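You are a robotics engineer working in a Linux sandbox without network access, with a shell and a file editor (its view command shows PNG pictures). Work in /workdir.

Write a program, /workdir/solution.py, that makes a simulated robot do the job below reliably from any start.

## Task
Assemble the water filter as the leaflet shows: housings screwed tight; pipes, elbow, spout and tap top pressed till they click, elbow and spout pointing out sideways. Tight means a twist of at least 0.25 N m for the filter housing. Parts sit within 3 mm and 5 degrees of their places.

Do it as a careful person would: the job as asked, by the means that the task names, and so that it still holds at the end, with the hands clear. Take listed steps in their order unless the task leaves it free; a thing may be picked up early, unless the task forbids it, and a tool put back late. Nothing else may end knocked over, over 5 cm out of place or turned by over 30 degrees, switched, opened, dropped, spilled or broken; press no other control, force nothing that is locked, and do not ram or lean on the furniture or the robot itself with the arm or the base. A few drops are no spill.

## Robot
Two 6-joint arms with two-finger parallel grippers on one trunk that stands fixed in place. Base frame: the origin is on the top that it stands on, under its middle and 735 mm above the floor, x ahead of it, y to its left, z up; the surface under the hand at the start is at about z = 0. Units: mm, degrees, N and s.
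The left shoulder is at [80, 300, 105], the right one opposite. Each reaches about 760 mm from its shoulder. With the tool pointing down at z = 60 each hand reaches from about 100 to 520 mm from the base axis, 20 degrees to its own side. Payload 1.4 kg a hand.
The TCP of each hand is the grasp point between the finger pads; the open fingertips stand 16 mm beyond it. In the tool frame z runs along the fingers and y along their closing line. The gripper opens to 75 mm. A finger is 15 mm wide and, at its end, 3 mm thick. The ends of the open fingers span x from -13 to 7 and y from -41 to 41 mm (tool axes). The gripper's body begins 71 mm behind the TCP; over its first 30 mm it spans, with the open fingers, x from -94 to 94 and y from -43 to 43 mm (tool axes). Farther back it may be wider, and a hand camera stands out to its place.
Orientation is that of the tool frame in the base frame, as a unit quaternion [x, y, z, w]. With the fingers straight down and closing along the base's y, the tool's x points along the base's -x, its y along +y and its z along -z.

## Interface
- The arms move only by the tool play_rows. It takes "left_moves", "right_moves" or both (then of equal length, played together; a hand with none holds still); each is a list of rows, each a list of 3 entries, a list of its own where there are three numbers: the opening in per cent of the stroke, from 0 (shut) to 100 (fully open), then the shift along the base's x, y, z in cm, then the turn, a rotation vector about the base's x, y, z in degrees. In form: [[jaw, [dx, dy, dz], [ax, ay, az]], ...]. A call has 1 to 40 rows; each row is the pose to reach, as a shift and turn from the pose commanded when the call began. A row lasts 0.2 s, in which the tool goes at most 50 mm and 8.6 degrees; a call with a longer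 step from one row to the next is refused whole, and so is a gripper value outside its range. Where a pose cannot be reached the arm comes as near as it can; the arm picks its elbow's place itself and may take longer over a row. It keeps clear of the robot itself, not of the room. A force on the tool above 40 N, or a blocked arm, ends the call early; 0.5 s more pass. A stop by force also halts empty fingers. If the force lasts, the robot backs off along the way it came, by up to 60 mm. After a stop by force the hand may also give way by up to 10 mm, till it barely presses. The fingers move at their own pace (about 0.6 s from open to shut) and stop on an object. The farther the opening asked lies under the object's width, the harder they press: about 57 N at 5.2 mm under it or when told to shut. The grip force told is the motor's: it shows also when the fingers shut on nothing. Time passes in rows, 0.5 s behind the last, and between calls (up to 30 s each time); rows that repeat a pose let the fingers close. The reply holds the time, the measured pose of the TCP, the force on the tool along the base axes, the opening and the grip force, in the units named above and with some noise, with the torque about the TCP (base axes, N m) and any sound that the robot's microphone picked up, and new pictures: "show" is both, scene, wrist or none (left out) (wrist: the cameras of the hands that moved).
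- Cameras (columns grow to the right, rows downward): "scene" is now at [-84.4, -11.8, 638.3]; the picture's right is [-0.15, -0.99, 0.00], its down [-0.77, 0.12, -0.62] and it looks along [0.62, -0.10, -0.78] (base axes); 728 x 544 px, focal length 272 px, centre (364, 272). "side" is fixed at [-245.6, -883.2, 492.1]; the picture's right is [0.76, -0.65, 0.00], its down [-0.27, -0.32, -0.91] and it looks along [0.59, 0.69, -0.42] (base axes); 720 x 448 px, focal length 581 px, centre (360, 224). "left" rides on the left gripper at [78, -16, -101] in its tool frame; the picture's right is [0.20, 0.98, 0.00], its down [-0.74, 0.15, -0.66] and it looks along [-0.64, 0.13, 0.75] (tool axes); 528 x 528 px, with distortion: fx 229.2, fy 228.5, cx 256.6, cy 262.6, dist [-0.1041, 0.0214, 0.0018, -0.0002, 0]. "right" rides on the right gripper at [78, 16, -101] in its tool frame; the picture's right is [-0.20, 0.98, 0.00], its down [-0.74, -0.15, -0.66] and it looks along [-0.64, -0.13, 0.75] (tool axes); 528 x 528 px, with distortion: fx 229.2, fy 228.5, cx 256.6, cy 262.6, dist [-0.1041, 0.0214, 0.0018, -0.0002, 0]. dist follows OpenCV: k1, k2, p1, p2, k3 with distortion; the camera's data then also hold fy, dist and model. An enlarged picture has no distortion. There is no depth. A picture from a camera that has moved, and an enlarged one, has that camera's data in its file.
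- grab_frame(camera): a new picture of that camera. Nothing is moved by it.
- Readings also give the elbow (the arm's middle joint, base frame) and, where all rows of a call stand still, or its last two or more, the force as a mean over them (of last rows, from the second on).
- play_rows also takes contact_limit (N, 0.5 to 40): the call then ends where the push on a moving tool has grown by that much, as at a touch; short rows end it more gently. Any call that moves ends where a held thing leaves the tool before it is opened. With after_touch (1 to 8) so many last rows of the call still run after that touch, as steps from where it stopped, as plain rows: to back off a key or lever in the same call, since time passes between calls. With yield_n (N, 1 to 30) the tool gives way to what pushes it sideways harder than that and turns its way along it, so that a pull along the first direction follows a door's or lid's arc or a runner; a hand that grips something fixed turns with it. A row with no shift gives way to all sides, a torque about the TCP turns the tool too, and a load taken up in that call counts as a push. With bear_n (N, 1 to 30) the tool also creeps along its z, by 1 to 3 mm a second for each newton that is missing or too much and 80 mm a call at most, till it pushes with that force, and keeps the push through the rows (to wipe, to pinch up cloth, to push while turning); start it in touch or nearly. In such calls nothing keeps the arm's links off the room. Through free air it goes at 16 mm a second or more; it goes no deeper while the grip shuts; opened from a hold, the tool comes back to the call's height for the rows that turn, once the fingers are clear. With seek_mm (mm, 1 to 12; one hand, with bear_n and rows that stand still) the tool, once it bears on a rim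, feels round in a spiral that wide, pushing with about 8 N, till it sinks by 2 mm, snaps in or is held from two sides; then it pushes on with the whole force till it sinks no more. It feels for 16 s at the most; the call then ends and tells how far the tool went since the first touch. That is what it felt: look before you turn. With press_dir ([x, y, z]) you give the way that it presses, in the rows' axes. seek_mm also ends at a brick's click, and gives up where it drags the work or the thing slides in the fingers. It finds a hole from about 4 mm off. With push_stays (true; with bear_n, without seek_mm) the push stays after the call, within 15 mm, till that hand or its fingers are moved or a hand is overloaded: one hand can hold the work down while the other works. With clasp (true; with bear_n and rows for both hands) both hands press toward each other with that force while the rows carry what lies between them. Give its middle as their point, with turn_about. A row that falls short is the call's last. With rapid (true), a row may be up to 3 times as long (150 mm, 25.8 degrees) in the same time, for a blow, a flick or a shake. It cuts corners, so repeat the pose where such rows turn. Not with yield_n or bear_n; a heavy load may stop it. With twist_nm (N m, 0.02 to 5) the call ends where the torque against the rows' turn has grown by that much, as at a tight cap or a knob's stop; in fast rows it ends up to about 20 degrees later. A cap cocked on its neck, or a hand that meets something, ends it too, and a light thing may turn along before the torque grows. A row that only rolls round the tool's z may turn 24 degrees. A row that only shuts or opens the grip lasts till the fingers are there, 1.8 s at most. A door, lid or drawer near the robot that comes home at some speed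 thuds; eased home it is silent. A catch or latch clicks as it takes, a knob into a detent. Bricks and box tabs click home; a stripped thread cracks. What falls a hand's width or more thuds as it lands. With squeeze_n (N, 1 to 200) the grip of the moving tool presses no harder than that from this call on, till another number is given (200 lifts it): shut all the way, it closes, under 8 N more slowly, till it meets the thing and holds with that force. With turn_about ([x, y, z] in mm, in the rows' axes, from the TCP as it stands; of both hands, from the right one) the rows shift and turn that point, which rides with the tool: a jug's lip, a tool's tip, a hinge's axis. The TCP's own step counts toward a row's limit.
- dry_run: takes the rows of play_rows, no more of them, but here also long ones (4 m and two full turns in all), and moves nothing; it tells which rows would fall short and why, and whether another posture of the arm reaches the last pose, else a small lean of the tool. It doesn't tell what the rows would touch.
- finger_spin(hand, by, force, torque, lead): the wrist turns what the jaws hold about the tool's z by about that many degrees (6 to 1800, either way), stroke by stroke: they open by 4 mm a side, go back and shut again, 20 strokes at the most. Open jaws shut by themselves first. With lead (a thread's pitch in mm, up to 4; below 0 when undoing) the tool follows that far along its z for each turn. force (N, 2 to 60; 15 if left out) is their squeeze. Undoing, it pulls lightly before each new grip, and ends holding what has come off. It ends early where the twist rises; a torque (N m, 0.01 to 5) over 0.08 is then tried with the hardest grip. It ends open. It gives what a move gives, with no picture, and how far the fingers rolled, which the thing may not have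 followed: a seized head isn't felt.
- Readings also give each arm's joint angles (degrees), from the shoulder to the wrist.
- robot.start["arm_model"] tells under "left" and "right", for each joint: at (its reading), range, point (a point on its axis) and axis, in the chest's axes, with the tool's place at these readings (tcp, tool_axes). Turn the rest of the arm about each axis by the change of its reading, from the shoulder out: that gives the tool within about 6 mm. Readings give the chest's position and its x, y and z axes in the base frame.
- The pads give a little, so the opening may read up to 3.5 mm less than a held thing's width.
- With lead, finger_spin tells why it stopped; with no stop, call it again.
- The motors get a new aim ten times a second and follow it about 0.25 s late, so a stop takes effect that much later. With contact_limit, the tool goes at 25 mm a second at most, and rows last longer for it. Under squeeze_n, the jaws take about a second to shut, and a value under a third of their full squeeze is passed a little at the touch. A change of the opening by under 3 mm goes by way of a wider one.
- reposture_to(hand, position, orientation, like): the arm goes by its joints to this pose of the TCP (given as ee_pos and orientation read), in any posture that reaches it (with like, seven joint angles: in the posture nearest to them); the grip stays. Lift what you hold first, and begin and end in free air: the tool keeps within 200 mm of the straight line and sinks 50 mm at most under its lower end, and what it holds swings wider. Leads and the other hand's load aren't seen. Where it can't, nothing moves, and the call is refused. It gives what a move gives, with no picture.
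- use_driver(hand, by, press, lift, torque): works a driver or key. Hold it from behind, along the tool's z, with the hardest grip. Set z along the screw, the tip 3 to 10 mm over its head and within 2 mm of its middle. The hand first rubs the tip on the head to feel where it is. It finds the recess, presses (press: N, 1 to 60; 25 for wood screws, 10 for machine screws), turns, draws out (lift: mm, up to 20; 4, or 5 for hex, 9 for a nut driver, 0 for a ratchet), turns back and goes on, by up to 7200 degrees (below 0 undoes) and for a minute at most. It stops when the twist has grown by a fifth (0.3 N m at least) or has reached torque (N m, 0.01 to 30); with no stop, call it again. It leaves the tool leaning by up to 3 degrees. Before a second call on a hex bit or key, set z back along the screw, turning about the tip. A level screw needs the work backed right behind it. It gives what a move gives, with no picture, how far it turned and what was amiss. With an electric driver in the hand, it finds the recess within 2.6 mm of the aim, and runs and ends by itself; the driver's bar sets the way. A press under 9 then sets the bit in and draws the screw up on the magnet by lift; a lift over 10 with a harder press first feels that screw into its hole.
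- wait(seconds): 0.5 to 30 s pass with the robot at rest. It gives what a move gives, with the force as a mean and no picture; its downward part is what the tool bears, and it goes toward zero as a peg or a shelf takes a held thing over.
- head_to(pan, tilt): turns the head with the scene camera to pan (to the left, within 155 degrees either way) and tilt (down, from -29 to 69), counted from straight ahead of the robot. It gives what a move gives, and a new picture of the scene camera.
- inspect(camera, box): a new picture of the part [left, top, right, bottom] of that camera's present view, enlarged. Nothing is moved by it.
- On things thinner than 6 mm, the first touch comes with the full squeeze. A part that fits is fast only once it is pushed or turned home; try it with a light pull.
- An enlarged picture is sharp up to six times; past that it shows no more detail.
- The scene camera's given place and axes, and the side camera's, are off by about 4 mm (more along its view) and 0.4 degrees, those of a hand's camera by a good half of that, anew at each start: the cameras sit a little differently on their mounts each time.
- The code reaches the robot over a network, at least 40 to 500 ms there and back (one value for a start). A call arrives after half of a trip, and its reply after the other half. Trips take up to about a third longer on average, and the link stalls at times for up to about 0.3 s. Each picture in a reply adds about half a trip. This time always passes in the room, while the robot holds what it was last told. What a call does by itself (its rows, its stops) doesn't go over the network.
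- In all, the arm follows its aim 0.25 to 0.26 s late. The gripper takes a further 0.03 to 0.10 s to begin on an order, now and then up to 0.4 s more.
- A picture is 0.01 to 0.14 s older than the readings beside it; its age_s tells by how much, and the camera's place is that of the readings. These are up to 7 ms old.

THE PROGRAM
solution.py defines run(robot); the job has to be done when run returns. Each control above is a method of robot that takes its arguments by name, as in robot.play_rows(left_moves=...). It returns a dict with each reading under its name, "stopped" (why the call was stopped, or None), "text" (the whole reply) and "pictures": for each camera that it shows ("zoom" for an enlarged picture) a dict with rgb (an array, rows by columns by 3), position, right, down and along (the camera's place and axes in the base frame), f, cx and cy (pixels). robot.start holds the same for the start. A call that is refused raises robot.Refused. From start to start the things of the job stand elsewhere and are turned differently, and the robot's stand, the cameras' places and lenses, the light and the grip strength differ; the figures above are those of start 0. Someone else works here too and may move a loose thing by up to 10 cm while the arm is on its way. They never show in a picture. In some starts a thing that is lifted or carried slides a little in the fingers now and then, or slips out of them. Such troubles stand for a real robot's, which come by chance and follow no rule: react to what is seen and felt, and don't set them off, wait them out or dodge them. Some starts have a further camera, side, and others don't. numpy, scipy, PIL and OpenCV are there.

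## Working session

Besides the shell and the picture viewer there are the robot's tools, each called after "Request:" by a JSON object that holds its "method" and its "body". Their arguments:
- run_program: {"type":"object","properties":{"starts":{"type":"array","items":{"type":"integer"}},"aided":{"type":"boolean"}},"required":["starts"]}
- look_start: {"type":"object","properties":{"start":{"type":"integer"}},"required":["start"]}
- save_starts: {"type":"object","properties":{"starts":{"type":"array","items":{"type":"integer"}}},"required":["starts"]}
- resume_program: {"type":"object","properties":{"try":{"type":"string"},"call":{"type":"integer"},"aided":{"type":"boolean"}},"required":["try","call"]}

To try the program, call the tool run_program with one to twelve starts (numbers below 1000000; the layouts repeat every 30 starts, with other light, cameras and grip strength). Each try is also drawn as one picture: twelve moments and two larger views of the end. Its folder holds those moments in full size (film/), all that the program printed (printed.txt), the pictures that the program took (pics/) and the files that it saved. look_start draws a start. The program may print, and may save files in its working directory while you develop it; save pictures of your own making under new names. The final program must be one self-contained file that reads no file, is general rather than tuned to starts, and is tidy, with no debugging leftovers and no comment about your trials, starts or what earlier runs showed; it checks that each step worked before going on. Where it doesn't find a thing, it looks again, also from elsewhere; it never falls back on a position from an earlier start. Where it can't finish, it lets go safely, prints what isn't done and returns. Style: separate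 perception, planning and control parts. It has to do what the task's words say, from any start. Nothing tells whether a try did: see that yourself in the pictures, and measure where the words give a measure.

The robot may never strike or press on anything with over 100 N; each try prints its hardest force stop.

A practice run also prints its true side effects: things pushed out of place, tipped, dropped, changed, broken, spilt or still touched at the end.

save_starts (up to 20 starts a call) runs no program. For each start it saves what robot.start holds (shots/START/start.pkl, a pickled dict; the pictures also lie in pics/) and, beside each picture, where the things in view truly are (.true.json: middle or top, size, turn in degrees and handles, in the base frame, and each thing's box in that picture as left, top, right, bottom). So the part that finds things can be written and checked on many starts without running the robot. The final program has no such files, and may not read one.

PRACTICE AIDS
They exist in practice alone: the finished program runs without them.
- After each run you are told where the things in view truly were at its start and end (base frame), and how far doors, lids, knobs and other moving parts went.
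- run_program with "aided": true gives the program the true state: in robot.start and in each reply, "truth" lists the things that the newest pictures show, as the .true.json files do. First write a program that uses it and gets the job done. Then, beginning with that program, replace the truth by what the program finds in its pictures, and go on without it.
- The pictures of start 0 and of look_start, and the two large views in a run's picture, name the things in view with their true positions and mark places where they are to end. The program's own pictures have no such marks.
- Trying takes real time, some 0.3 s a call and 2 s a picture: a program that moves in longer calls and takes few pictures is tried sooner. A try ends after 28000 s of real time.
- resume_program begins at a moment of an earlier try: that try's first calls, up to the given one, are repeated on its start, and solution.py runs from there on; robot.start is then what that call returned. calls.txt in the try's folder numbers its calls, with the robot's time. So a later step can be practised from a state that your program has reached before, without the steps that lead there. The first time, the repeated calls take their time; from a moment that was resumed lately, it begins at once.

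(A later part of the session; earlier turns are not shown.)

```bash
cd /workdir && cat src/s85_hands.py src/s90_job.py
```

```text
from s80_eyes import *  #DEV

# ======================================================================================
# CONTROL, THE SKILLS: moving about, taking, seating, pressing and screwing.
# ======================================================================================

# Where a part is tried, in millimetres from where its place is seen, one try after the other.
TRIES = [np.zeros(3)] * 3 + list(1.1 * circle(np.eye(3), 5)[[0, 2, 4, 1, 3]])


class Hands:
    """Both arms at work. One part at most is held: held is the part, grip its pose in the camera's frame."""

    def __init__(self, robot):
        self.calibration, self.random = Calibration(), np.random.default_rng(0)
        self.arms = {hand: Arm(robot, hand, self.calibration) for hand in HANDS}
        self.eyes = Eyes(robot, self.arms, self.calibration)
        self.sightings = dict.fromkeys(HANDS, 0)
        self.held = self.holder = self.grip = self.width = self.back = self.place = None

    @property
    def world(self):
        return self.eyes.world

    # ---- moving about ----

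    def pathfinder(self, arm, opening=None):
        load = apply(self.grip_in_tool(), self.held.kind.hull) if arm is self.holder else np.zeros((0, 3))
        opening = arm.width if opening is None else max(opening, arm.width)
        return Pathfinder(Surroundings(self.world, self.arms, arm.hand), opening, load, self.random)

    def go(self, arm, q, opening=None):
        """Moves an arm through free air, with the other one out of the way."""
        if q is not PARKED:
            self.park(self.arms[other(arm.hand)])
        path = self.pathfinder(arm, opening).path(arm.q, q)
        if path is None:
            raise Trouble(f"there is no free way for the {arm.hand} arm")
        arm.travel(path, opening)

    def park(self, arm):
        if np.abs(arm.q - PARKED).max() > 4 * DEG:
            self.go(arm, PARKED)

    def rise(self):
        """From the starting posture to the parked one, before anything is known of the table."""
        for arm in self.arms.values():
            raised = arm.q.copy()
            raised[1] = -15 * DEG
            arm.travel([raised, PARKED])
            arm.synchronise(PARKED)

    def calibrate(self, arm):
        """Once for each arm: looks at the base from the postures that teach the most about the arm."""
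        calibration, world, hand = self.calibration, self.world, arm.hand
        while self.sightings[hand] < 6:
            aim = apply(world.base, np.array([self.random.uniform(-60, 60), 0.0, 20.0]))
            distances = (270, 360) if self.sightings[hand] < 2 else (220, 330)
            postures = self.pathfinder(arm).viewpoints(aim, distances, world.screens(base=False), 40.0)[0][:30]
            worth = [-np.linalg.slogdet(calibration.expect(hand, (q, np.zeros(6)), aim)[1])[1] - 1.5 * np.abs(q - arm.q).max()
                     for q in postures]
            self.sightings[hand] += 1
            if worth:
                self.go(arm, postures[np.argmax(worth)])
                if not self.eyes.sight_base(arm, self.eyes.wrist_view(arm)):
                    self.sightings[hand] -= 0.75
                    raise Trouble("the base is not where it was")

    def nearest_arm(self, point):
        return min(self.arms.values(), key=lambda arm: norm(ARM_FOOT[arm.hand] - point) - 150.0 * (self.sightings[arm.hand] > 5))

    def view_from_elsewhere(self, arm, point, screens, distances=(150, 220)):
        """Brings the hand's camera to where it sees a point from a new side."""
        self.calibrate(arm)
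        postures, eyes = self.pathfinder(arm).viewpoints(point, distances, screens, 30.0)
        if not len(postures):
            raise Trouble("there is no place to look from")
        novelty = angle_between(eyes - point, apply(arm.tool, CAMERA_AT[arm.hand]) - point)
        self.go(arm, postures[np.argmax(np.minimum(novelty, 50 * DEG) - 0.3 * np.abs(postures - arm.q).max(1))])

    def search(self, survey, wanted):
        """Looks with the hands' cameras where the head sees badly, till the wanted parts are found."""
        while wanted() and survey.worth_while():
            aim = survey.next_aim()
            arm = self.nearest_arm(aim)
            self.calibrate(arm)
            postures, eyes = self.pathfinder(arm).viewpoints(aim, (200, 300), [], 50.0)
            if len(postures):
                self.go(arm, postures[survey.best_eye(aim, eyes[:25])])
                view = self.eyes.wrist_view(arm, aim, 170.0)
                survey.seen(view)
                Finder([view], self.world, survey.on_base).add_missing()
                log("  search", aim, "missing", [k.name for k in missing_parts(self.world)], show("search", view, [Outline(view, p.kind.shape, p.T, self.world.screens([p]), 6) for p in self.world.loose()]), now())  #DEV

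    # ---- taking and leaving ----

    def grip_in_tool(self):
        return self.calibration.mount(self.holder.hand) @ self.grip

    def held_pose(self):
        return self.holder.camera_frame @ self.grip

    def tool_for(self, T):
        """The tool's pose that brings the held part to T."""
        return T @ inverse(self.grip_in_tool())

    def holding(self):
        return self.holder.hand, inverse(self.grip_in_tool()), self.width, self.back

    def approach(self, part, leg, place):
        """Looks at the part from close by and plans anew, till the hand stands before the grasp of the plan."""
        for _ in range(4):
            arm = self.arms[leg.hand]
            self.calibrate(arm)
            stand_off = leg.source @ leg.T @ shift(z=-leg.back)
            log("  leg", leg.hand, leg.cost, "final" if leg.final else "stop", "tilt", round(angle_between(stand_off[:3, 2], -EZ) / DEG), ">", round(angle_between((leg.target @ leg.T)[:3, 2], -EZ) / DEG), "w", leg.width, "at", part.middle, now())  #DEV
            with self.shunning(leg.source @ leg.T):
                self.go(arm, arm.joints_for(stand_off), float(opening_for(leg.width)))
            if not self.eyes.sight_part(arm, part):
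                self.view_from_elsewhere(arm, part.middle, self.world.screens([part]))
                if not self.eyes.sight_part(arm, part):
                    self.world.parts.remove(part)
                    self.world.refuted.append((part.kind, part.middle))
                    raise Trouble(f"the {part.kind.name} is not where it was")
            leg = Router(self.world, self.arms, part, place, favour=(arm.hand, arm.q)).best()
            if leg is None:
                raise Trouble(f"the {part.kind.name} cannot be brought to its place")
            if leg.hand == arm.hand and row_load(arm.tool, leg.source @ leg.T @ shift(z=-leg.back)) < 2.2:
                break
        return leg

    @contextlib.contextmanager
    def shunning(self, tool):
        """If what is done within goes wrong, later plans keep away from this pose of the tool."""
        try:
            yield
        except Trouble:
            self.world.shunned.append(tool)
            raise

    def reach(self, arm, grasp, back, opening):
        """Puts the open fingers round a thing."""
        grasp, brushing = Surroundings(self.world, self.arms, arm.hand).above_floor(grasp, opening)
        stand_off = grasp @ shift(z=-back)
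        if row_load(arm.tool, stand_off) > 0.3 or abs(opening - arm.opening) > 2.0:
            self.go(arm, arm.joints_for(stand_off), opening)
        miss = arm.home_in(grasp, -back * grasp[:3, 2], not brushing)
        if 1.8 < norm(miss[:3]) < 7.0 and not brushing:
            miss = arm.glide(grasp, -10.0 * grasp[:3, 2])
        if norm(miss[:3]) > 4.0:
            arm.slide(stand_off)
            raise Trouble("the fingers met something on their way")

    def close(self, arm, width, back):
        """Shuts the fingers on a thing of a known width."""
        opening = arm.opening
        arm.grip(0.0)
        log("   gripped", arm.width, "of", width)  #DEV
        if not -4.5 < arm.width - width < 3.0:
            arm.grip(opening)
            arm.slide(arm.tool @ shift(z=-back))
            raise Trouble("the fingers did not close on the part")

    def pick(self, part, leg):
        arm = self.arms[leg.hand]
        with self.shunning(leg.source @ leg.T):
            self.reach(arm, leg.source @ leg.T, leg.back, float(opening_for(leg.width)))
            self.close(arm, leg.width, leg.back)
            grip = inverse(arm.tool) @ leg.source
            grip[1, 3] = inverse(leg.T)[1, 3]
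            self.held, self.holder, self.width, self.back, part.held = part, arm, leg.width, leg.back, True
            self.grip, arm.heard = inverse(self.calibration.mount(arm.hand)) @ grip, []
            arm.slide(lifted(arm.tool, leg.lift), 90.0)
            self.look_at_held(FRESH_GRIP)

    def check_held(self):
        """Gives the held part up for lost if the fingers have shut on nothing."""
        if self.held is not None and self.holder.width < 0.4 * self.width:
            log("  LOST", self.held.kind.name, self.holder.width)  #DEV
            self.world.parts.remove(self.held)
            self.held = self.holder = self.place = None
        return self.held is not None

    def look_at_held(self, looseness, radius=None):
        arm, kind = self.holder, self.held.kind
        if not self.check_held():
            raise Trouble(f"the {kind.name} has slipped out of the fingers")
        centre = apply(self.held_pose(), kind.shape.middle * (0.5 if radius else 1.0))
        view = self.eyes.wrist_view(arm, centre, radius or kind.shape.reach + 20.0)
        grip = self.eyes.sight_held(arm, view, kind, self.grip, looseness)
        if grip is None:
            raise Trouble(f"the {kind.name} is not to be seen in the fingers")
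        self.grip = grip
        return view

    def let_go(self):
        arm, part = self.holder, self.held
        arm.relax()
        part.T = self.held_pose()
        self.held, self.holder, self.place, part.held = None, None, None, False
        arm.grip(float(opening_for(self.width)))
        arm.slide(arm.tool @ shift(z=-self.back), 90.0)

    def put_down(self, leg):
        arm = self.holder
        self.go(arm, arm.joints_for(self.tool_for(lifted(leg.target, leg.rise))))
        self.look_at_held(FRESH_GRIP)
        around = Surroundings(self.world, self.arms, arm.hand)
        arm.home_in(around.above_floor(self.tool_for(leg.target), opening_for(self.width))[0], 0.7 * leg.rise, False)
        self.let_go()

    # ---- seating ----

    def offset(self):
        """Where the held part's mouth is, from its place and in the base's axes."""
        return apply(inverse(self.world.base), self.held_pose()[:3, 3]) - self.place[:3, 3]

    def over_place(self, height, aside=np.zeros(3)):
        return self.tool_for(self.world.base @ lifted(self.place, aside + height * EZ))

    def look_at_place(self, looseness):
        """Sees the held part and its place in one picture."""
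        world, kind = self.world, self.held.kind
        view = self.look_at_held(looseness, 85.0)
        screens = [kind.shape.opaque.moved(self.held_pose())]
        if not self.eyes.sight_base(self.holder, view, screens):
            raise Trouble("the base is not where it was")
        for below in world.standing():
            if kind is GUIDE and below.kind in (SEDIMENT, CARBON, RESIN) and below.place is not None and norm(below.place[:2, 3] - self.place[:2, 3]) < 5.0:
                share, T = self.eyes.sight_near(view, below, (1.2, 1.2, 0.6), 0.5, screens=screens)
                top = apply(inverse(world.base) @ T, 90.5 * EZ)
                log("   support", share, top - below.place[:3, 3], show("support", view, [Outline(view, below.kind.shape, T, screens)]))  #DEV
                if share > 0.3:
                    self.place = pose(self.place[:3, :3], top)
        log("  at", self.offset())  #DEV
        around = Surroundings(world, self.arms, self.holder.hand, slack=3.0)
        tools = np.array([self.over_place(height) for height in (0.0 if kind.finish == "click" else kind.drop, kind.entry + 13.0)])
        if around.solve(tools)[1].min() < 2.0 * DEG or around.hand_gaps(tools, self.width).min() < -0.5:
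            raise Trouble(f"the {kind.name} has moved in the fingers")

    def seat(self, leg):
        """Lowers the held part into its place on the base; at the end of its route, a part that clicks is pressed home."""
        arm, kind = self.holder, self.held.kind
        upright = kind.twins[-1] if leg.target[2, 2] < 0 else np.eye(4)
        self.place, self.grip = inverse(self.world.base) @ leg.target @ upright, self.grip @ upright
        self.go(arm, arm.joints_for(self.over_place(kind.hover)))
        self.look_at_place(FRESH_GRIP)
        if kind is HOUSING:
            arm.glide(self.over_place(kind.hover - 3.0), 5.0 * EZ)
            arm.slide(self.over_place(kind.entry + 14.0))
        for aside in TRIES:
            arm.glide(self.over_place(kind.entry + 5.0, aside), 8.0 * EZ)
            self.look_at_place(KNOWN_GRIP)
            arm.glide(self.over_place(kind.entry - 3.5, aside), 9.0 * EZ, free=False)
            self.calibration.loosen_base((0.7, 0.7, 0.2), (0.1, 0.1, 0.2))
            log("  entered", self.offset(), "of", kind.entry)  #DEV
            if self.offset()[2] > kind.entry - 2.5 and norm(self.offset()[:2]) < 3.0:
                self.push(4.0, 1.0)
            if self.offset()[2] < kind.entry - 2.5 and (self.press() if leg.final and kind.finish == "click" else self.sink()):
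                return
            self.withdraw(kind.entry + 11.0)
        raise Trouble(f"the {kind.name} does not go in")

    def withdraw(self, height):
        """Takes the held part straight up to a height over its place."""
        self.holder.relax()
        self.holder.slide(lifted(self.holder.tool, (height - self.offset()[2]) * self.world.base[:3, 2]))

    def lower(self, height):
        if self.offset()[2] > height + 1.5:
            self.holder.slide(lifted(self.holder.tool, (height - self.offset()[2]) * self.world.base[:3, 2]), 25.0)
            log("  down", self.offset())  #DEV

    def push(self, force, depth):
        """Pushes the held part straight down with a force, following it by a depth. Returns how far it sank."""
        down = -self.world.base[:3, 2]
        step = self.holder.bear(np.r_[force * down, 0, 0, 0], self.held_pose()[:3, 3], np.r_[depth * down, 0, 0, 0])
        log("  push", force, self.offset(), "read", np.array(self.holder.reply[self.holder.hand + "_wrist_force"]), self.holder.width)  #DEV
        return step[:3] @ down

    def sink(self):
        """Takes a part that has entered its place as far down as it goes easily. Returns whether that is far enough."""
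        kind = self.held.kind
        self.lower({HOUSING: kind.drop - 2.0, GUIDE: 1.0}.get(kind, kind.drop - 0.5 if kind.finish else 0.0))
        for _ in range(8):
            if self.offset()[2] < kind.drop + (-1.0 if kind is HOUSING else 1.0) or self.push(5.0, 1.5) < 0.5:
                break
        return self.offset()[2] < kind.drop + 1.0

    def press(self):
        """Presses a part that has entered its place. Returns whether it clicked."""
        self.lower(1.0)
        for force in (5.0, 9.0, 14.0, 20.0, 26.0):
            if not self.clicked():
                self.push(force, np.clip(self.offset()[2], 0.5, 2.0))
        return self.clicked()

    def clicked(self):
        return [sound for sound in self.holder.heard if sound in ("snap", "click", "pop")][-1:] in (["snap"], ["click"])

    # ---- screwing ----

    def screw(self, part):
        """Turns a housing clockwise, stroke by stroke, till it is tight."""
        stroke = Stroke(self.world, self.arms, part)
        if stroke.cost >= NEVER:
            raise Trouble("no hand can turn the housing")
        arm = self.arms[stroke.hand]
        log("  stroke", stroke.hand, stroke.cost, stroke.angle / DEG, "tilt", angle_between(stroke.T[:3, 2], -EZ) / DEG, "z", stroke.T[2, 3])  #DEV
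        self.calibrate(arm)
        self.go(arm, arm.joints_for(part.T @ stroke.T @ shift(z=-stroke.back)), FULL_OPENING)
        if not self.eyes.sight_base(arm, self.eyes.wrist_view(arm, part.middle, 110.0)):
            raise Trouble("the base is not where it was")
        frame, full = part.T, THREAD_TURNS * 2 * math.pi
        with self.shunning(frame @ stroke.T):
            self.reach(arm, frame @ stroke.T, stroke.back, FULL_OPENING)
            firm = False
            while not firm and part.wound < 1.4 * full:
                self.close(arm, stroke.width, stroke.back)
                start = arm.tool
                firm, angle = self.wind(arm, frame, stroke.angle, full - part.wound)
                part.wound += angle
                frame = recentred(frame, start, arm.tool)
                log("  wound", part.wound / DEG, firm, "axis", frame[:3, 3] - part.T[:3, 3], now())  #DEV
                arm.grip(FULL_OPENING)
                arm.follow(frame @ turn(2, np.linspace(-angle, 0.0, 3 + int(abs(angle) / (7 * DEG)))[1:]) @ stroke.T)
            self.calibration.loosen_base((3.0, 3.0, 0.3), (0.2, 0.2, 1.5))
            part.finished = firm and part.wound > 0.85 * full
            arm.slide(frame @ stroke.T @ shift(z=-stroke.back), 90.0)
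            if not firm:
                part.place, part.wound = None, 0.0
            if not part.finished:
                raise Trouble("the housing jams before it is down" if firm else "the housing does not take the thread")

    def wind(self, arm, frame, stroke, to_go):
        """Turns the gripped housing piece by piece, each from where the hand has truly got to, so as not to drag
        the base. to_go: the turn after which it should grow tight. Returns whether it is firm, and the turn made."""
        start, point, axis = arm.tool, apply(frame, 100.0 * EZ), frame[:3, 2]
        turned = lambda: -difference(arm.tool, start)[3:] @ axis
        for _ in range(20):
            before = turned()
            piece = min(stroke - before, np.clip(to_go - before - 10 * DEG, 14 * DEG, 42 * DEG))
            if piece < 4 * DEG:
                break
            angles = np.linspace(0.0, piece, 5 + int(piece / (14 * DEG)))[1:]
            moves = frame @ turn(2, -angles) @ shift(z=-THREAD_PITCH * angles / (2 * math.pi)) @ inverse(frame)
            try:
                signs = arm.follow(moves @ arm.tool, twist_nm=0.3)
                resisted = turned() < before + piece - 1.5 * DEG
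                log("   turn", turned() / DEG, "lag", (before + piece - turned()) / DEG, "F", arm.load(point, signs), np.array(arm.reply[arm.hand + "_ft_torque"]), arm.width)  #DEV
            except Stopped:
                resisted = True
            if resisted and self.stands_twist(arm, point, axis):
                return True, turned()
        return False, turned()

    def stands_twist(self, arm, point, axis):
        """Twists the gripped housing ever harder, to over twice what tight means. Returns whether it holds."""
        for twist in (0.3, 0.45, 0.6):
            step = arm.bear(np.r_[0, 0, 0, -twist * axis], point, np.r_[0, 0, 0, -0.3 * DEG * axis])
            log("   twist", twist, step[:3], step[3:] / DEG, np.array(arm.reply[arm.hand + "_ft_torque"]), arm.width)  #DEV
        arm.relax()
        return -step[3:] @ axis < 1.6 * DEG
from s85_hands import *  #DEV

# ======================================================================================
# CONTROL, THE JOB: the leaflet's steps one after the other, and what to do when one goes wrong.
# ======================================================================================

TROUBLES_PER_STEP = 9
MOVES_PER_STEP = 26


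class Job:
    def __init__(self, robot):
        self.hands = Hands(robot)
        self.arms, self.eyes = self.hands.arms, self.hands.eyes
        self.robot = robot
        self.failed_seatings, self.trouble = 0, None

    @property
    def world(self):
        return self.eyes.world

    def begin(self):
        self.hands.rise()
        self.eyes.survey(self.eyes.first_survey())
        self.attempt(self.hands.search, Survey(self.world, self.eyes.head, False), lambda: missing_parts(self.world))
        return True

    def attempt(self, action, *arguments):
        """Returns what the action returns, or None after trouble."""
        try:
            return action(*arguments)
        except (Trouble, self.robot.Refused) as trouble:
            log(" TROUBLE", trouble, now())  #DEV
            self.trouble = trouble
            return None

    def look_round(self):
        for arm in self.arms.values():
            self.hands.park(arm)
        self.eyes.survey(on_base=True)

    # ---- choosing what to carry ----

    def find(self, kind):
        """Searches till there is a loose part of a kind."""
        world = self.world
        if not world.loose(kind):
            self.look_round()
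        for _ in range(2):
            self.hands.search(Survey(world, self.eyes.head, True), lambda: not world.loose(kind))
            if world.loose(kind):
                return
            world.refuted = [entry for entry in world.refuted if entry[0] is not kind]
            world.parts = [part for part in world.parts if not part.doubtful]
            self.look_round()
        if not world.loose(kind):
            raise Trouble(f"no {kind.name} is to be found")

    def choose(self, kind, target):
        """The part to carry next, where to (None: out of the way), and the first leg."""
        world = self.world
        column = np.concatenate([apply(lifted(target, rise * EZ), kind.hull) for rise in (0.0, kind.hover / 2, kind.hover)])
        intruders = [part for part in world.loose() if part.solid().distance(column).min() < 1.0]
        if not intruders:
            self.find(kind)
        choices = [(part, target if part.kind is kind else None) for part in intruders[:1] or world.loose(kind)]
        routes = [(part, goal, Router(world, self.arms, part, goal).best()) for part, goal in choices]
        routes = [route for route in routes if route[2] is not None]
        if routes:
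            return min(routes, key=lambda route: route[2].cost + 3.0 * route[0].doubtful)
        for part, goal in choices:
            for blocker in blockers(world, self.arms, part, goal):
                leg = Router(world, self.arms, blocker, None).best()
                log("  blocker", blocker.kind.name, blocker.middle, leg is not None)  #DEV
                if leg is not None:
                    return blocker, None, leg
        for part, _ in choices:
            self.hands.view_from_elsewhere(self.hands.nearest_arm(part.middle), part.middle, world.screens([part]))
            if not self.eyes.sight_part(self.hands.nearest_arm(part.middle), part):
                world.parts.remove(part)
                world.refuted.append((part.kind, part.middle))
        raise Trouble(f"there is no way to bring the {kind.name} to its place")

    def onward(self, goal):
        """The next leg for the part in the hand, as it truly lies in the fingers."""
        hands = self.hands
        for slack in (1.5, 3.0):
            leg = Router(self.world, self.arms, hands.held, goal, hands.holding(), slack=slack).best()
            if leg is not None:
                log("  onward", leg.cost, "final" if leg.final else "stop")  #DEV
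                return leg
        if goal is not None:
            return self.onward(None)
        raise Trouble(f"there is nowhere to put the {hands.held.kind.name}")

    # ---- one step of the leaflet ----

    def carry(self, kind, place):
        """Carries a part one leg nearer to the place."""
        hands, world = self.hands, self.world
        if hands.held is None:
            part, goal, leg = self.choose(kind, world.base @ place)
            hands.pick(part, hands.approach(part, leg, goal))
            self.failed_seatings = 0
        else:
            hands.look_at_held(SLIPPED_GRIP)
            goal = place if hands.held.kind is kind and self.failed_seatings < 2 else None
        part, arm = hands.held, hands.holder
        leg = self.onward(None if goal is None else world.base @ place)
        self.failed_seatings += 1
        if not leg.final:
            world.shunned.append(leg.target @ leg.T)
        if not leg.seated:
            return hands.put_down(leg)
        with hands.shunning(leg.target @ leg.T):
            hands.seat(leg)
        if leg.final:
            part.place = pose(hands.place[:3, :3], place[:3, 3])
        hands.let_go()
        world.set_base(world.base)

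    def confirm(self, part):
        """Looks whether a part sits in its place, from a second side if need be. If not, it counts as loose again."""
        arm = min(self.arms.values(), key=lambda arm: norm(arm.tool[:3, 3] - part.middle))
        self.hands.calibration.loosen_base((1.5, 1.5, 0.3), (0.2, 0.2, 0.5))
        well, seen = self.eyes.sits_well(arm, part) if norm(arm.tool[:3, 3] - part.middle) < 200.0 else (False, None)
        if not well:
            self.hands.view_from_elsewhere(arm, part.middle, self.world.screens([part]))
            well, seen = self.eyes.sits_well(arm, part)
        part.finished = well or part.kind.finish == "click"
        if not part.finished:
            part.place = None
            if seen is None:
                self.world.parts.remove(part)
            else:
                part.T = seen
            raise Trouble(f"the {part.kind.name} does not sit in its place")

    def occupant(self, kind, place):
        return next((part for part in self.world.parts if part.kind is kind and part.place is not None
                     and norm(part.place[:3, 3] - place[:3, 3]) < 5.0), None)

    def advance(self, kind, place):
        """Does the next thing that a step needs."""
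        part = self.occupant(kind, place)
        if part is None:
            self.carry(kind, place)
        elif kind is HOUSING:
            self.hands.screw(part)
        else:
            self.confirm(part)
        return True

    def recover(self):
        """After trouble: gets the hands clear, and takes stock."""
        hands = self.hands
        for arm in self.arms.values():
            arm.synchronise()
        if hands.check_held() and hands.place is not None and norm(hands.offset()[:2]) < 15.0 and hands.offset()[2] < hands.held.kind.hover:
            if hands.clicked():
                hands.held.place = hands.place
                hands.let_go()
                self.world.set_base(self.world.base)
            else:
                hands.withdraw(hands.held.kind.hover)
        hands.place = None
        self.look_round()
        return True

    def fit(self, kind, place):
        """Does one step of the leaflet. Returns whether it is done."""
        troubles, self.world.shunned = 0, []
        for _ in range(MOVES_PER_STEP):
            if not self.attempt(self.advance, kind, place):
                troubles += 1
                self.attempt(self.recover)
            part = self.occupant(kind, place)
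            if part is not None and part.finished:
                return True
            if troubles == TROUBLES_PER_STEP:
                break
        return False

    def leave(self):
        """Puts down what is held, and takes both hands out of the way."""
        hands = self.hands
        if hands.check_held():
            self.attempt(lambda: hands.put_down(self.onward(None)))
        for arm in self.arms.values():
            self.attempt(hands.park, arm)


def run(robot):
    job = Job(robot)
    job.begin()
    left = list(STEPS)
    while left and job.fit(*left[0]):
        left.pop(0)
    job.leave()
    if left:
        print(f"Stopped because {job.trouble}. Not fitted: " + ", ".join(kind.name for kind, _ in left))
    else:
        print("The water filter is assembled.")
```

```bash
cd /workdir && cat src/s70_arm.py src/s80_eyes.py
```

```text
from s65_paths import *  #DEV
from devlog import log, show, now, checkpoint, restore, Tap  #DEV

# ======================================================================================
# CONTROL, ONE ARM: rows for the robot, with the joints' friction and sag allowed for.
# ======================================================================================

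JOINT_STIFFNESS = np.array([80.0, 80.0, 80.0, 10.0, 10.0, 10.0])
FRICTION_BAND = np.array([0.35, 0.62, 0.75, 0.5, 0.5, 0.42]) * DEG


class Trouble(Exception):
    """A step did not go as planned."""


class Stopped(Trouble):
    """The robot ended a move early."""


def row_load(a, b):
    """The share of a row's longest step that lies between two tool poses."""
    step = difference(a, b)
    return max(norm(step[:3]) / 47.0, norm(step[3:]) / (8.1 * DEG))


class Arm:
    """q is what the joints read, aim what their motors were last told; both follow the robot's replies."""

    def __init__(self, robot, hand, calibration):
        self.robot, self.hand, self.calibration = robot, hand, calibration
        self.opening, self.heard = FULL_OPENING, []
        self.note(robot.start)
        self.aim, self.signs = self.q, np.ones(6)
        # For each joint, the aim leads the reading by sag + sign * band; both are learnt on the way.
        self.play_model = np.c_[np.zeros(6), FRICTION_BAND]
        self.play_spread = np.tile(np.diag([0.3 * DEG, 0.15 * DEG]) ** 2, (6, 1, 1))
        self.learnt_at = self.q

    def note(self, reply):
        self.q = solve_joints(self.hand, pose_from_reading(reply, self.hand))[0]
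        self.width = reply[self.hand + "_width"]
        self.heard += re.findall(r"[a-z]+", str(reply.get("heard", "")))
        self.reply = reply  #DEV

    @property
    def posture(self):
        return self.q, (self.aim - self.q) / DEG

    @property
    def tool(self):
        return self.calibration.tool(self.hand, self.posture)

    @property
    def camera_frame(self):
        return self.tool @ self.calibration.mount(self.hand)

    def kinematics(self):
        return self.calibration.kinematics(self.hand)

    def lead(self, signs):
        return self.play_model[:, 0] + signs * self.play_model[:, 1]

    def joints_for(self, tool, signs=0.0):
        return self.calibration.joints_for(self.hand, tool, self.lead(signs) / DEG)

    def synchronise(self, q=None):
        """Makes the commanded pose known again by commanding it outright."""
        q = self.q if q is None else q
        T = forward(self.hand, q)
        self.note(self.robot.reposture_to(hand=self.hand, position=T[:3, 3].tolist(),
                                          orientation=Rotation.from_matrix(T[:3, :3]).as_quat().tolist()))
        self.aim = q

    def play(self, aims, opening=None, **options):
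        """Plays joint aims as rows, with further rows put in where a step is too long."""
        self.opening = self.opening if opening is None else float(np.clip(opening, 0.0, FULL_OPENING))
        rows = [self.aim]
        for aim in np.clip(aims, JOINT_LOW - 1.3 * DEG, JOINT_HIGH + 1.3 * DEG):
            count = math.ceil(row_load(forward(self.hand, rows[-1]), forward(self.hand, aim)) * 1.02) or 1
            rows += list(np.linspace(rows[-1], aim, count + 1)[1:])
        rows = rows[1:]
        while rows:
            steps = [difference(T, forward(self.hand, self.aim)) for T in forward(self.hand, np.array(rows[:40]))]
            steps = list(itertools.takewhile(lambda step: norm(step[3:]) < 160 * DEG, steps))
            moves = [[100.0 * self.opening / FULL_OPENING, (s[:3] / 10).tolist(), (s[3:] / DEG).tolist()] for s in steps]
            reply = self.robot.play_rows(**{self.hand + "_moves": moves}, **options)
            self.note(reply)
            self.aim, rows = rows[len(steps) - 1], rows[len(steps):]
            if reply["stopped"]:
                self.synchronise()
                raise Stopped(f"the {self.hand} arm was stopped: {reply['stopped']}")
            if "out of reach" in reply["text"]:
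                self.synchronise()
                raise Trouble(f"the {self.hand} arm fell short of a pose")

    def travel(self, waypoints, opening=None):
        """Straight moves of the joints through free air, eased at every corner."""
        corners = [self.aim] + [q for q, before in zip(waypoints, [self.q] + list(waypoints)) if np.abs(q - before).max() > 1e-4]
        if len(corners) < 2:
            return
        last = corners[-1] - (corners[-2] if len(corners) > 2 else self.q)
        self.signs = np.where(np.abs(last) > 0.3 * DEG, np.sign(last), self.signs)
        corners[-1] = corners[-1] + self.lead(self.signs * ramp(np.abs(last), 0.1 * DEG, 0.5 * DEG))
        aims = []
        for a, b in zip(corners, corners[1:]):
            poses = forward(self.hand, np.linspace(a, b, 13))
            loads = np.cumsum([0.0] + [max(row_load(*pair), np.abs(b - a).max() / (144 * DEG), 1e-6) for pair in zip(poses, poses[1:])])
            count = math.ceil(loads[-1] + 1.3)
            speeds = np.minimum(1.0, np.minimum(0.5 + 0.5 * np.arange(count), 0.25 + 0.45 * np.arange(count)[::-1]))
            shares = np.interp(np.cumsum(speeds) / speeds.sum() * loads[-1], loads, np.linspace(0.0, 1.0, 13))
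            aims += list(a + shares[:, None] * (b - a))
        self.play(aims, opening)

    def slide(self, goal, speed=60.0, opening=None):
        """Moves the tool on a straight line to a true pose."""
        start = self.tool
        count = max(2, math.ceil(row_load(start, goal) * 235.0 / speed))
        line = np.array([self.joints_for(between(start, goal, share)) for share in np.arange(count + 1) / count])
        travel = line[-1] - line[0]
        moving = np.abs(travel) > 0.25 * DEG
        self.signs = np.where(moving, np.sign(travel), self.signs)
        line = line[1:] + self.joints_for(goal, self.signs) - line[-1]
        self.play(line + np.where(moving, self.lead(self.signs), self.aim - self.q), opening)

    def glide(self, goal, run_up, free=True):
        """Comes exactly to a true pose from the one that lies off it by the vector run_up. Every joint ends by
        moving one way, against its friction, whose lead is known. free: nothing is in the way, so that the
        error tells about the joints. Returns what is left of the error."""
        travel = self.joints_for(goal) - self.joints_for(lifted(goal, run_up))
        signs = np.where(np.abs(travel) > 0.15 * DEG, np.sign(travel), self.signs)
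        end = self.joints_for(goal, signs)
        spare = signs * np.maximum(0.45 * DEG - signs * travel, 0.0)
        start = end - travel - spare
        behind = signs * (start - self.q) > -0.1 * DEG
        aims = [start + self.lead(np.where(behind, signs, -signs))] * (1 if behind.all() else 3)
        left = np.linspace(1.0, 0.0, 6 + int(norm(run_up) / 9))[1:, None]
        line = np.array([self.joints_for(lifted(goal, run_up * share ** 1.6), signs) for share in left[:, 0]])
        self.play(aims + list(line - spare * left ** 2.5 + self.lead(signs)))
        self.signs = signs
        miss = difference(self.tool, goal)
        log("   glide", miss[:3], "dq", (self.q - end) * signs / DEG)  #DEV
        if free and np.abs(self.q - end).max() < 1.0 * DEG:
            self.learn_play()
        return miss

    def home_in(self, goal, run_up, free):
        """Glides to just short of a pose, which teaches it the joints' sag there, and then to the pose."""
        way = unit(run_up)
        self.glide(lifted(goal, 7.0 * way), run_up - 7.0 * way)
        return self.glide(goal, 10.0 * way, free)

    def learn_play(self):
        self.play_spread[:, 0, 0] += (0.04 * DEG) ** 2 + (0.4 * DEG * min(norm(self.q - self.learnt_at), 1.0)) ** 2
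        causes = np.c_[np.ones(6), self.signs]
        pull = np.einsum("jab,jb->ja", self.play_spread, causes)
        gain = pull / (np.sum(pull * causes, 1) + (0.06 * DEG) ** 2)[:, None]
        self.play_model += gain * (self.aim - self.q - self.lead(self.signs))[:, None]
        self.play_spread -= gain[:, :, None] * pull[:, None]
        self.learnt_at = self.q

    def signs_along(self, travel):
        """Which way each joint's friction works during a motion of the joints; 0 for those that hardly move."""
        return np.clip(travel / (0.12 * np.abs(travel).max() + 1e-9), -1.0, 1.0)

    def load(self, point, signs=0.0):
        """The force (N) and torque (N m) that the motors' springs put on the work at a point."""
        effects = joint_effects(self.hand, self.q, point) * np.array([1e-3] * 3 + [1.0] * 3)[:, None]
        return np.linalg.solve(effects.T, JOINT_STIFFNESS * (self.aim - self.q - self.lead(signs)))

    def strain(self, load, point, q):
        """The lead of the aims that makes the motors put a force and a torque on a point."""
        return joint_effects(self.hand, q, point).T @ (load * (1e-3, 1e-3, 1e-3, 1.0, 1.0, 1.0)) / JOINT_STIFFNESS

    def bear(self, load, point, step, rows=3):
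        """Leans on the work with a force and a torque, and follows it by a small step if it gives way.
        Returns by how much the point shifted and turned."""
        before, travel = self.tool, np.linalg.solve(joint_effects(self.hand, self.q, point), step)
        aim = self.q + travel + self.lead(self.signs_along(travel)) + self.strain(load, point, self.q)
        self.play(np.linspace(self.aim, aim, rows + 1)[1:])
        return difference(self.tool @ inverse(before) @ pose(position=point), pose(position=point))

    def relax(self):
        """Takes the push off the work."""
        calm = self.q + self.lead(0.0)
        self.play([(self.aim + calm) / 2, calm])

    def grip(self, opening, **options):
        self.play([self.aim] * 2, opening, **options)

    def follow(self, tools, **options):
        """Moves the tool through true poses, one a row, with the friction of each joint allowed for."""
        line = np.array([self.joints_for(tool) for tool in tools])
        signs = np.array([self.signs_along(step) for step in np.gradient(line, axis=0)])
        self.signs = np.where(np.abs(signs[-1]) > 0.5, np.sign(signs[-1]), self.signs)
        self.play([q + self.lead(s) for q, s in zip(line, signs)], **options)
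        return signs[-1]
from s70_arm import *  #DEV

# ======================================================================================
# PERCEPTION AT WORK: takes the pictures and keeps the world and the calibration up to date.
# ======================================================================================

# How far a part may lie from where it is thought to be in the fingers: along and about the tool's axes.
KNOWN_GRIP = ((0.6, 0.3, 0.6), (0.7, 1.5, 0.7))
FRESH_GRIP = ((2.0, 1.5, 2.0), (2.5, 4.0, 2.5))
SLIPPED_GRIP = ((5.0, 1.5, 5.0), (5.0, 8.0, 5.0))


def nudged_onto_edges(view, shape, T, screens, span):
    """A pose shifted across the line of sight, by up to span millimetres, to where its outline fits best."""
    middle = apply(T, shape.middle)
    while view.pixel_size(middle) < span / 22:
        view = view.halved()
    size = view.pixel_size(middle)
    steps = np.arange(-int(span / size) - 1, int(span / size) + 2)
    shifts = np.array(list(itertools.product(steps, steps)))
    scores = Outline(view, shape, T, screens).search(shifts, view.edge_maps(2)) - 0.05 * (norm(shifts) * size / span) ** 2
    turning = view.T[:3, :3] @ np.cross(EZ, np.r_[shifts[scores.argmax()] / view.f, 0.0])
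    return small_moves(np.r_[0, 0, 0, turning / DEG], view.eye) @ T


def slipped_poses(view, kind, frame, grip):
    """The likeliest poses of a part that has swung or slid between the pads."""
    view = view.halved()
    maps, shifts = view.edge_maps(2), np.array(list(itertools.product((-3, 0, 3), range(-6, 7, 3))))
    tried = []
    for swing, x, z in itertools.product(np.arange(-96, 97, 12) * DEG, (-9.0, 0.0, 9.0), (-9.0, 0.0, 9.0)):
        for spin in (0.0,) if kind.is_round else (-25 * DEG, 0.0, 25 * DEG):
            T = frame @ shift(x, 0.0, z + 8.0) @ turn(1, swing) @ shift(z=-8.0) @ grip @ turn(2, spin)
            outline = Outline(view, kind.shape, T, (), 7.0)
            tried.append((outline.search(shifts, maps).max() * min(1.0, outline.share / 0.4), T))
    tried.sort(key=lambda entry: -entry[0])
    return [nudged_onto_edges(view, kind.shape, T, (), 5.0) for _, T in tried[:4]]


class Eyes:
    def __init__(self, robot, arms, calibration):
        self.robot, self.arms, self.calibration = robot, arms, calibration
        self.world, self.white, self.head, self.correction = None, np.ones(3), None, np.eye(4)
        self.lenses = {hand: View(robot.start["pictures"][hand]) for hand in HANDS}
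        self.lens_mounts = {hand: inverse(pose_from_reading(robot.start, hand)) @ self.lenses[hand].told for hand in HANDS}

    def arm_screens(self, hands=HANDS):
        return [arm_solid(hand, self.arms[hand].q) for hand in hands]

    def scene_view(self, picture):
        view = View(picture, self.white)
        view.T, view.screens = self.correction @ view.told, self.arm_screens()
        return view

    def scene_zoom(self, corners):
        pixels = self.head.project(corners)
        low, high = pixels.min(0).clip(0, self.head.size - 40), pixels.max(0).clip(40, self.head.size)
        return self.scene_view(self.robot.inspect(camera="scene", box=[int(v) for v in (*low, *high)])["pictures"]["zoom"])

    def scene_tiles(self, board):
        """Enlarged views that cover the table."""
        tile = np.array(list(itertools.product((-150, 150), (-185, 185), (0, 50))))
        return [self.scene_zoom(tile + (board[0, 3] + x, board[1, 3] + y, 0)) for y in (470, 157, -157, -470) for x in (-125, 130)]

    def first_survey(self):
        """Turns the head to the board for good, and measures the board; returns views of the table."""
        board = rough_board(View(self.robot.head_to(pan=0.0, tilt=52.0)["pictures"]["scene"]))
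        picture = self.robot.head_to(pan=math.degrees(math.atan2(board[1, 3], 640.0)), tilt=52.0)["pictures"]["scene"]
        self.white = white_balance(View(picture), board)
        self.head = self.scene_view(picture)
        tiles = self.scene_tiles(board)
        board, self.correction = measure_board(tiles, board)
        for view in tiles + [self.head]:
            view.T = self.correction @ view.told
        self.world = World(board)
        return tiles

    def survey(self, tiles=None, on_base=False):
        """Looks the whole table over: finds the base, drops the parts that have gone, adds those that are missing."""
        world = self.world
        if tiles is None:
            self.head = self.scene_view(self.robot.grab_frame(camera="scene")["pictures"]["scene"])
            tiles = self.scene_tiles(world.board)
        if world.base is None or quality([Outline(v, BASE, world.base, world.screens(base=False)) for v in tiles], 3.0)[0] < 0.4:
            base = find_base(self.head, tiles, world)
            if base is None:
                raise Trouble("the base is not to be seen")
            world.set_base(base)
            self.calibration.loosen_base(2.0, 0.4)
        for part in world.loose():
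            views = best_views(tiles, part.middle, part.kind.shape.reach, 1)
            screens = world.screens([part])
            if views and Outline(views[0], part.kind.shape, part.T, screens).share > 0.5:
                T = nudged_onto_edges(views[0], part.kind.shape, part.T, screens, 4.0)
                if quality([Outline(views[0], part.kind.shape, T, screens)], 2.0)[0] < FAINT * part.kind.sure:
                    world.parts.remove(part)
        Finder(tiles, world).add_missing()
        if on_base:
            Finder(tiles, world, on_base).add_missing((world.base[:3, 3], 200.0))
        log("   tiles", [show("survey", v, [Outline(v, p.kind.shape, p.T, world.screens([p]), 6) for p in world.standing()]) for v in tiles][0])  #DEV
        log("survey", [f"{p.kind.name[:4]}{p.middle.round().astype(int).tolist()}{getattr(p, 'share', 0):.2f}".replace(" ", "") for p in world.loose()], "missing", [k.name for k in missing_parts(world)])  #DEV

    def wrist_view(self, arm, point=None, radius=0.0):
        """A picture from the hand: all of it, or enlarged round a point."""
        hand, lens = arm.hand, self.lenses[arm.hand]
        if point is None:
            reply = self.robot.grab_frame(camera=hand)
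        else:
            lens.T = arm.camera_frame @ self.lens_mounts[hand]
            half = np.clip(radius / lens.pixel_size(point), 70.0, lens.size.min() / 2 - 1)
            centre = lens.project(point).clip(half, lens.size - half)
            reply = self.robot.inspect(camera=hand, box=[int(v) for v in (*(centre - half), *(centre + half))])
        if hand + "_ee_pos" in reply:
            arm.note(reply)
        view = View(reply["pictures"][hand if point is None else "zoom"], self.white)
        self.calibration.move_on(hand, arm.q)
        self.place(view, arm)
        return view

    def place(self, view, arm):
        self.calibration.place_view(view, arm.hand, arm.posture)
        tool = arm.tool
        view.screens = [finger.moved(tool) for finger in finger_screens(round(arm.width))] + self.arm_screens([other(arm.hand)])

    def sight(self, arm, view, shape, T, screens, own_spread=None, start=None, least=0.35):
        """Fits a thing that is expected at T, and learns from it. Returns its pose, or None if it does not fit."""
        centred = pose(position=shape.middle)
        expected = T @ centred
        slopes, firmness = self.calibration.expect(arm.hand, arm.posture, expected[:3, 3], own_spread)
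        doubt = math.sqrt(np.linalg.eigvalsh(np.linalg.inv(firmness)[:3, :3]).max())
        if start is None:
            start = nudged_onto_edges(view, shape, T, screens, np.clip(3.0 * doubt, 5.0, 45.0))
        outlines_at = lambda M: [Outline(view, shape, M @ inverse(centred), screens)]
        widths = (8.0, 5.0, 3.0, 2.0, 1.3, 1.0) if doubt > 4.0 else (4.0, 2.5, 1.5, 1.0)
        seen, gained = fit_pose(start @ centred, outlines_at, expected, firmness, widths)
        share, surprise = quality(outlines_at(seen))[0], difference(seen, expected)
        log("   sight", share, "chi", round(surprise @ firmness @ surprise), surprise[:3], surprise[3:] / DEG, show(f"sight {share:.2f}", view, outlines_at(seen)))  #DEV
        if share < least or surprise @ firmness @ surprise > 60.0:
            return None
        before = view.T
        base_step = self.calibration.learn(slopes, firmness, surprise, gained)
        self.world.set_base(nudged(self.world.base @ pose(position=BASE.middle), base_step) @ pose(position=-BASE.middle))
        self.place(view, arm)
        return view.T @ inverse(before) @ seen @ inverse(centred)

    def sight_base(self, arm, view, more_screens=()):
        """Returns whether the base is seen, be it some way off where it was."""
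        screens = self.world.screens(base=False) + list(more_screens)
        if self.sight(arm, view, BASE, self.world.base, screens) is not None:
            return True
        covariance = self.calibration.covariance.copy()
        self.calibration.loosen_base((10.0, 10.0, 1.0), (0.5, 0.5, 3.0))
        if self.sight(arm, view, BASE, self.world.base, screens, least=0.5) is not None:
            return True
        self.calibration.covariance = covariance
        return False

    def sight_part(self, arm, part):
        """Looks at a loose part from close by. Returns whether it is there; its pose is then known to the hand."""
        kind, world = part.kind, self.world
        view = self.wrist_view(arm, part.middle, 1.15 * kind.shape.reach + 24.0)
        small, screens = coarsened(view, 0.42), world.screens([part])
        near = (apply(part.T, search_shape(kind).middle), 22.0)
        fits = Finder([small], world, world.over_base(part.middle)).candidates(kind, 2, near, [part])
        start = nudged_onto_edges(small, kind.shape, part.T, screens, 12.0)
        T, share, evidence = fit_resting(small, kind, start, world.obstacles([part]), screens, 8.0, ((5.0, 3.0), (2.0, 1.0)))
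        log("   look", "prior", share, evidence, [f[1:] for f in fits])  #DEV
        fits = [(T, share, evidence + 0.15 * abs(evidence) + 2.0)] * bool(share > FAINT * kind.sure) + fits
        if not fits:
            log("   not there", show("not there", view, [Outline(view, kind.shape, part.T, screens)]))  #DEV
            return False
        T = level_if_it_fits(small, kind, max(fits, key=lambda fit: fit[2]), world.obstacles([part]), screens)[0]
        T = min((T @ same for same in kind.equals(SPINS * 3)), key=lambda C: norm(difference(C, part.T)[3:]))
        lowest = apply(T, kind.corners)[apply(T, kind.corners)[:, 2].argmin()]
        sunk = 0.7 if abs(lowest[2] - world.floor(lowest)) < 1.0 else 2.5
        tilt = 0.7 if sunk < 1.0 and kind.apart(kind.levelled(T), T)[1] < 1.0 * DEG else 5.0
        log("   tilt", tilt, kind.apart(kind.levelled(T), T)[1] / DEG)  #DEV
        T = self.sight(arm, view, kind.shape, T, screens, spread((8.0, 8.0, sunk), (tilt, tilt, 5.0)), T, FAINT * kind.sure * 0.8)
        if T is not None:
            log("   part moved", apply(T, kind.shape.middle) - part.middle, kind.apart(T, part.T)[1] / DEG)  #DEV
            part.T, part.doubtful = T, False
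        return T is not None

    def sight_held(self, arm, view, kind, grip, looseness):
        """Fits the part in the fingers. grip: its pose in the camera's frame as last known.
        Returns the new one, or None if the part is not to be seen there."""
        shape, frame = kind.shape, arm.camera_frame
        pivot = inverse(grip) @ shift(z=8.0)
        outlines_at = lambda M: [Outline(view, shape, M @ inverse(pivot))]
        firmness = information(*looseness, frame[:3, :3])

        def fitted(start, expected, firmness):
            M = fit_pose(start @ pivot, outlines_at, expected @ pivot, firmness, (6.0, 4.0, 2.5, 1.5, 1.0))[0]
            return quality(outlines_at(M))[0], M @ inverse(pivot)

        T = frame @ grip
        fits = [fitted(start, T, firmness) for start in (T, nudged_onto_edges(view, shape, T, (), 3.0 * max(looseness[0])))]
        if max(share for share, _ in fits) < kind.sure:
            firmness = information(*SLIPPED_GRIP, frame[:3, :3])
            slipped = [fitted(start, start, firmness) for start in slipped_poses(view, kind, frame, grip)]
            log("   slipped?", [f[0] for f in fits], [f[0] for f in slipped])  #DEV
            fits += [(share - 0.08, M) for share, M in slipped]
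        share, seen = max(fits, key=lambda fit: fit[0])
        d = difference(inverse(frame) @ seen @ pivot, grip @ pivot); log("   held", share, d[:3], d[3:] / DEG, show(f"held {share:.2f}", view, [Outline(view, shape, seen)]))  #DEV
        return inverse(frame) @ seen if share > 0.55 * kind.sure else None

    def sight_near(self, view, part, shift_mm, turn_deg, start=None, screens=()):
        """Fits a part close to where it is thought to be. Returns the share of its outline seen, and its pose."""
        shape, screens = part.kind.shape, self.world.screens([part]) + list(screens)
        centred = pose(position=shape.middle)
        outlines_at = lambda M: [Outline(view, shape, M @ inverse(centred), screens)]
        M = fit_pose((part.T if start is None else start) @ centred, outlines_at, part.T @ centred,
                     information(shift_mm, turn_deg), (5.0, 3.0, 2.0, 1.3, 1.0))[0]
        return quality(outlines_at(M))[0], M @ inverse(centred)

    def sits_well(self, arm, part):
        """Whether a part that has been let go is seen in its place, and the pose in which it is seen best, if any."""
        kind = part.kind
        view = self.wrist_view(arm, part.middle, max(kind.shape.reach + 15.0, 75.0))
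        self.sight_base(arm, view)
        home_share, home = self.sight_near(view, part, (0.8, 0.8, 0.6), (0.6, 0.6, 1.5))
        share, seen = max((self.sight_near(view, part, 4.0, 4.0, lifted(part.T, rise * EZ)) for rise in (0.0, 4.0, 9.0, kind.entry)),
                          key=lambda fit: fit[0])
        zs, zT = self.sight_near(view, part, (0.3, 0.3, 4.0), (0.3, 0.3, 3.0), seen)  #DEV
        off = lambda T: np.r_[self.world.base[:3, :3].T @ (apply(T, kind.shape.middle) - part.middle), kind.apart(T, part.T)[1] / DEG]  #DEV
        log("  SITS", kind.name[:5], home_share, off(home), "free", share, off(seen), "z", zs, off(zT)[2:], show("home", view, [Outline(view, kind.shape, home, self.world.screens([part]))]))  #DEV
        distance, angle = kind.apart(home, part.T)
        well = home_share > max(0.6 * kind.sure, share - 0.08) and distance < 2.8 and angle < 4.0 * DEG
        return well, seen if share > FAINT * kind.sure else None
```

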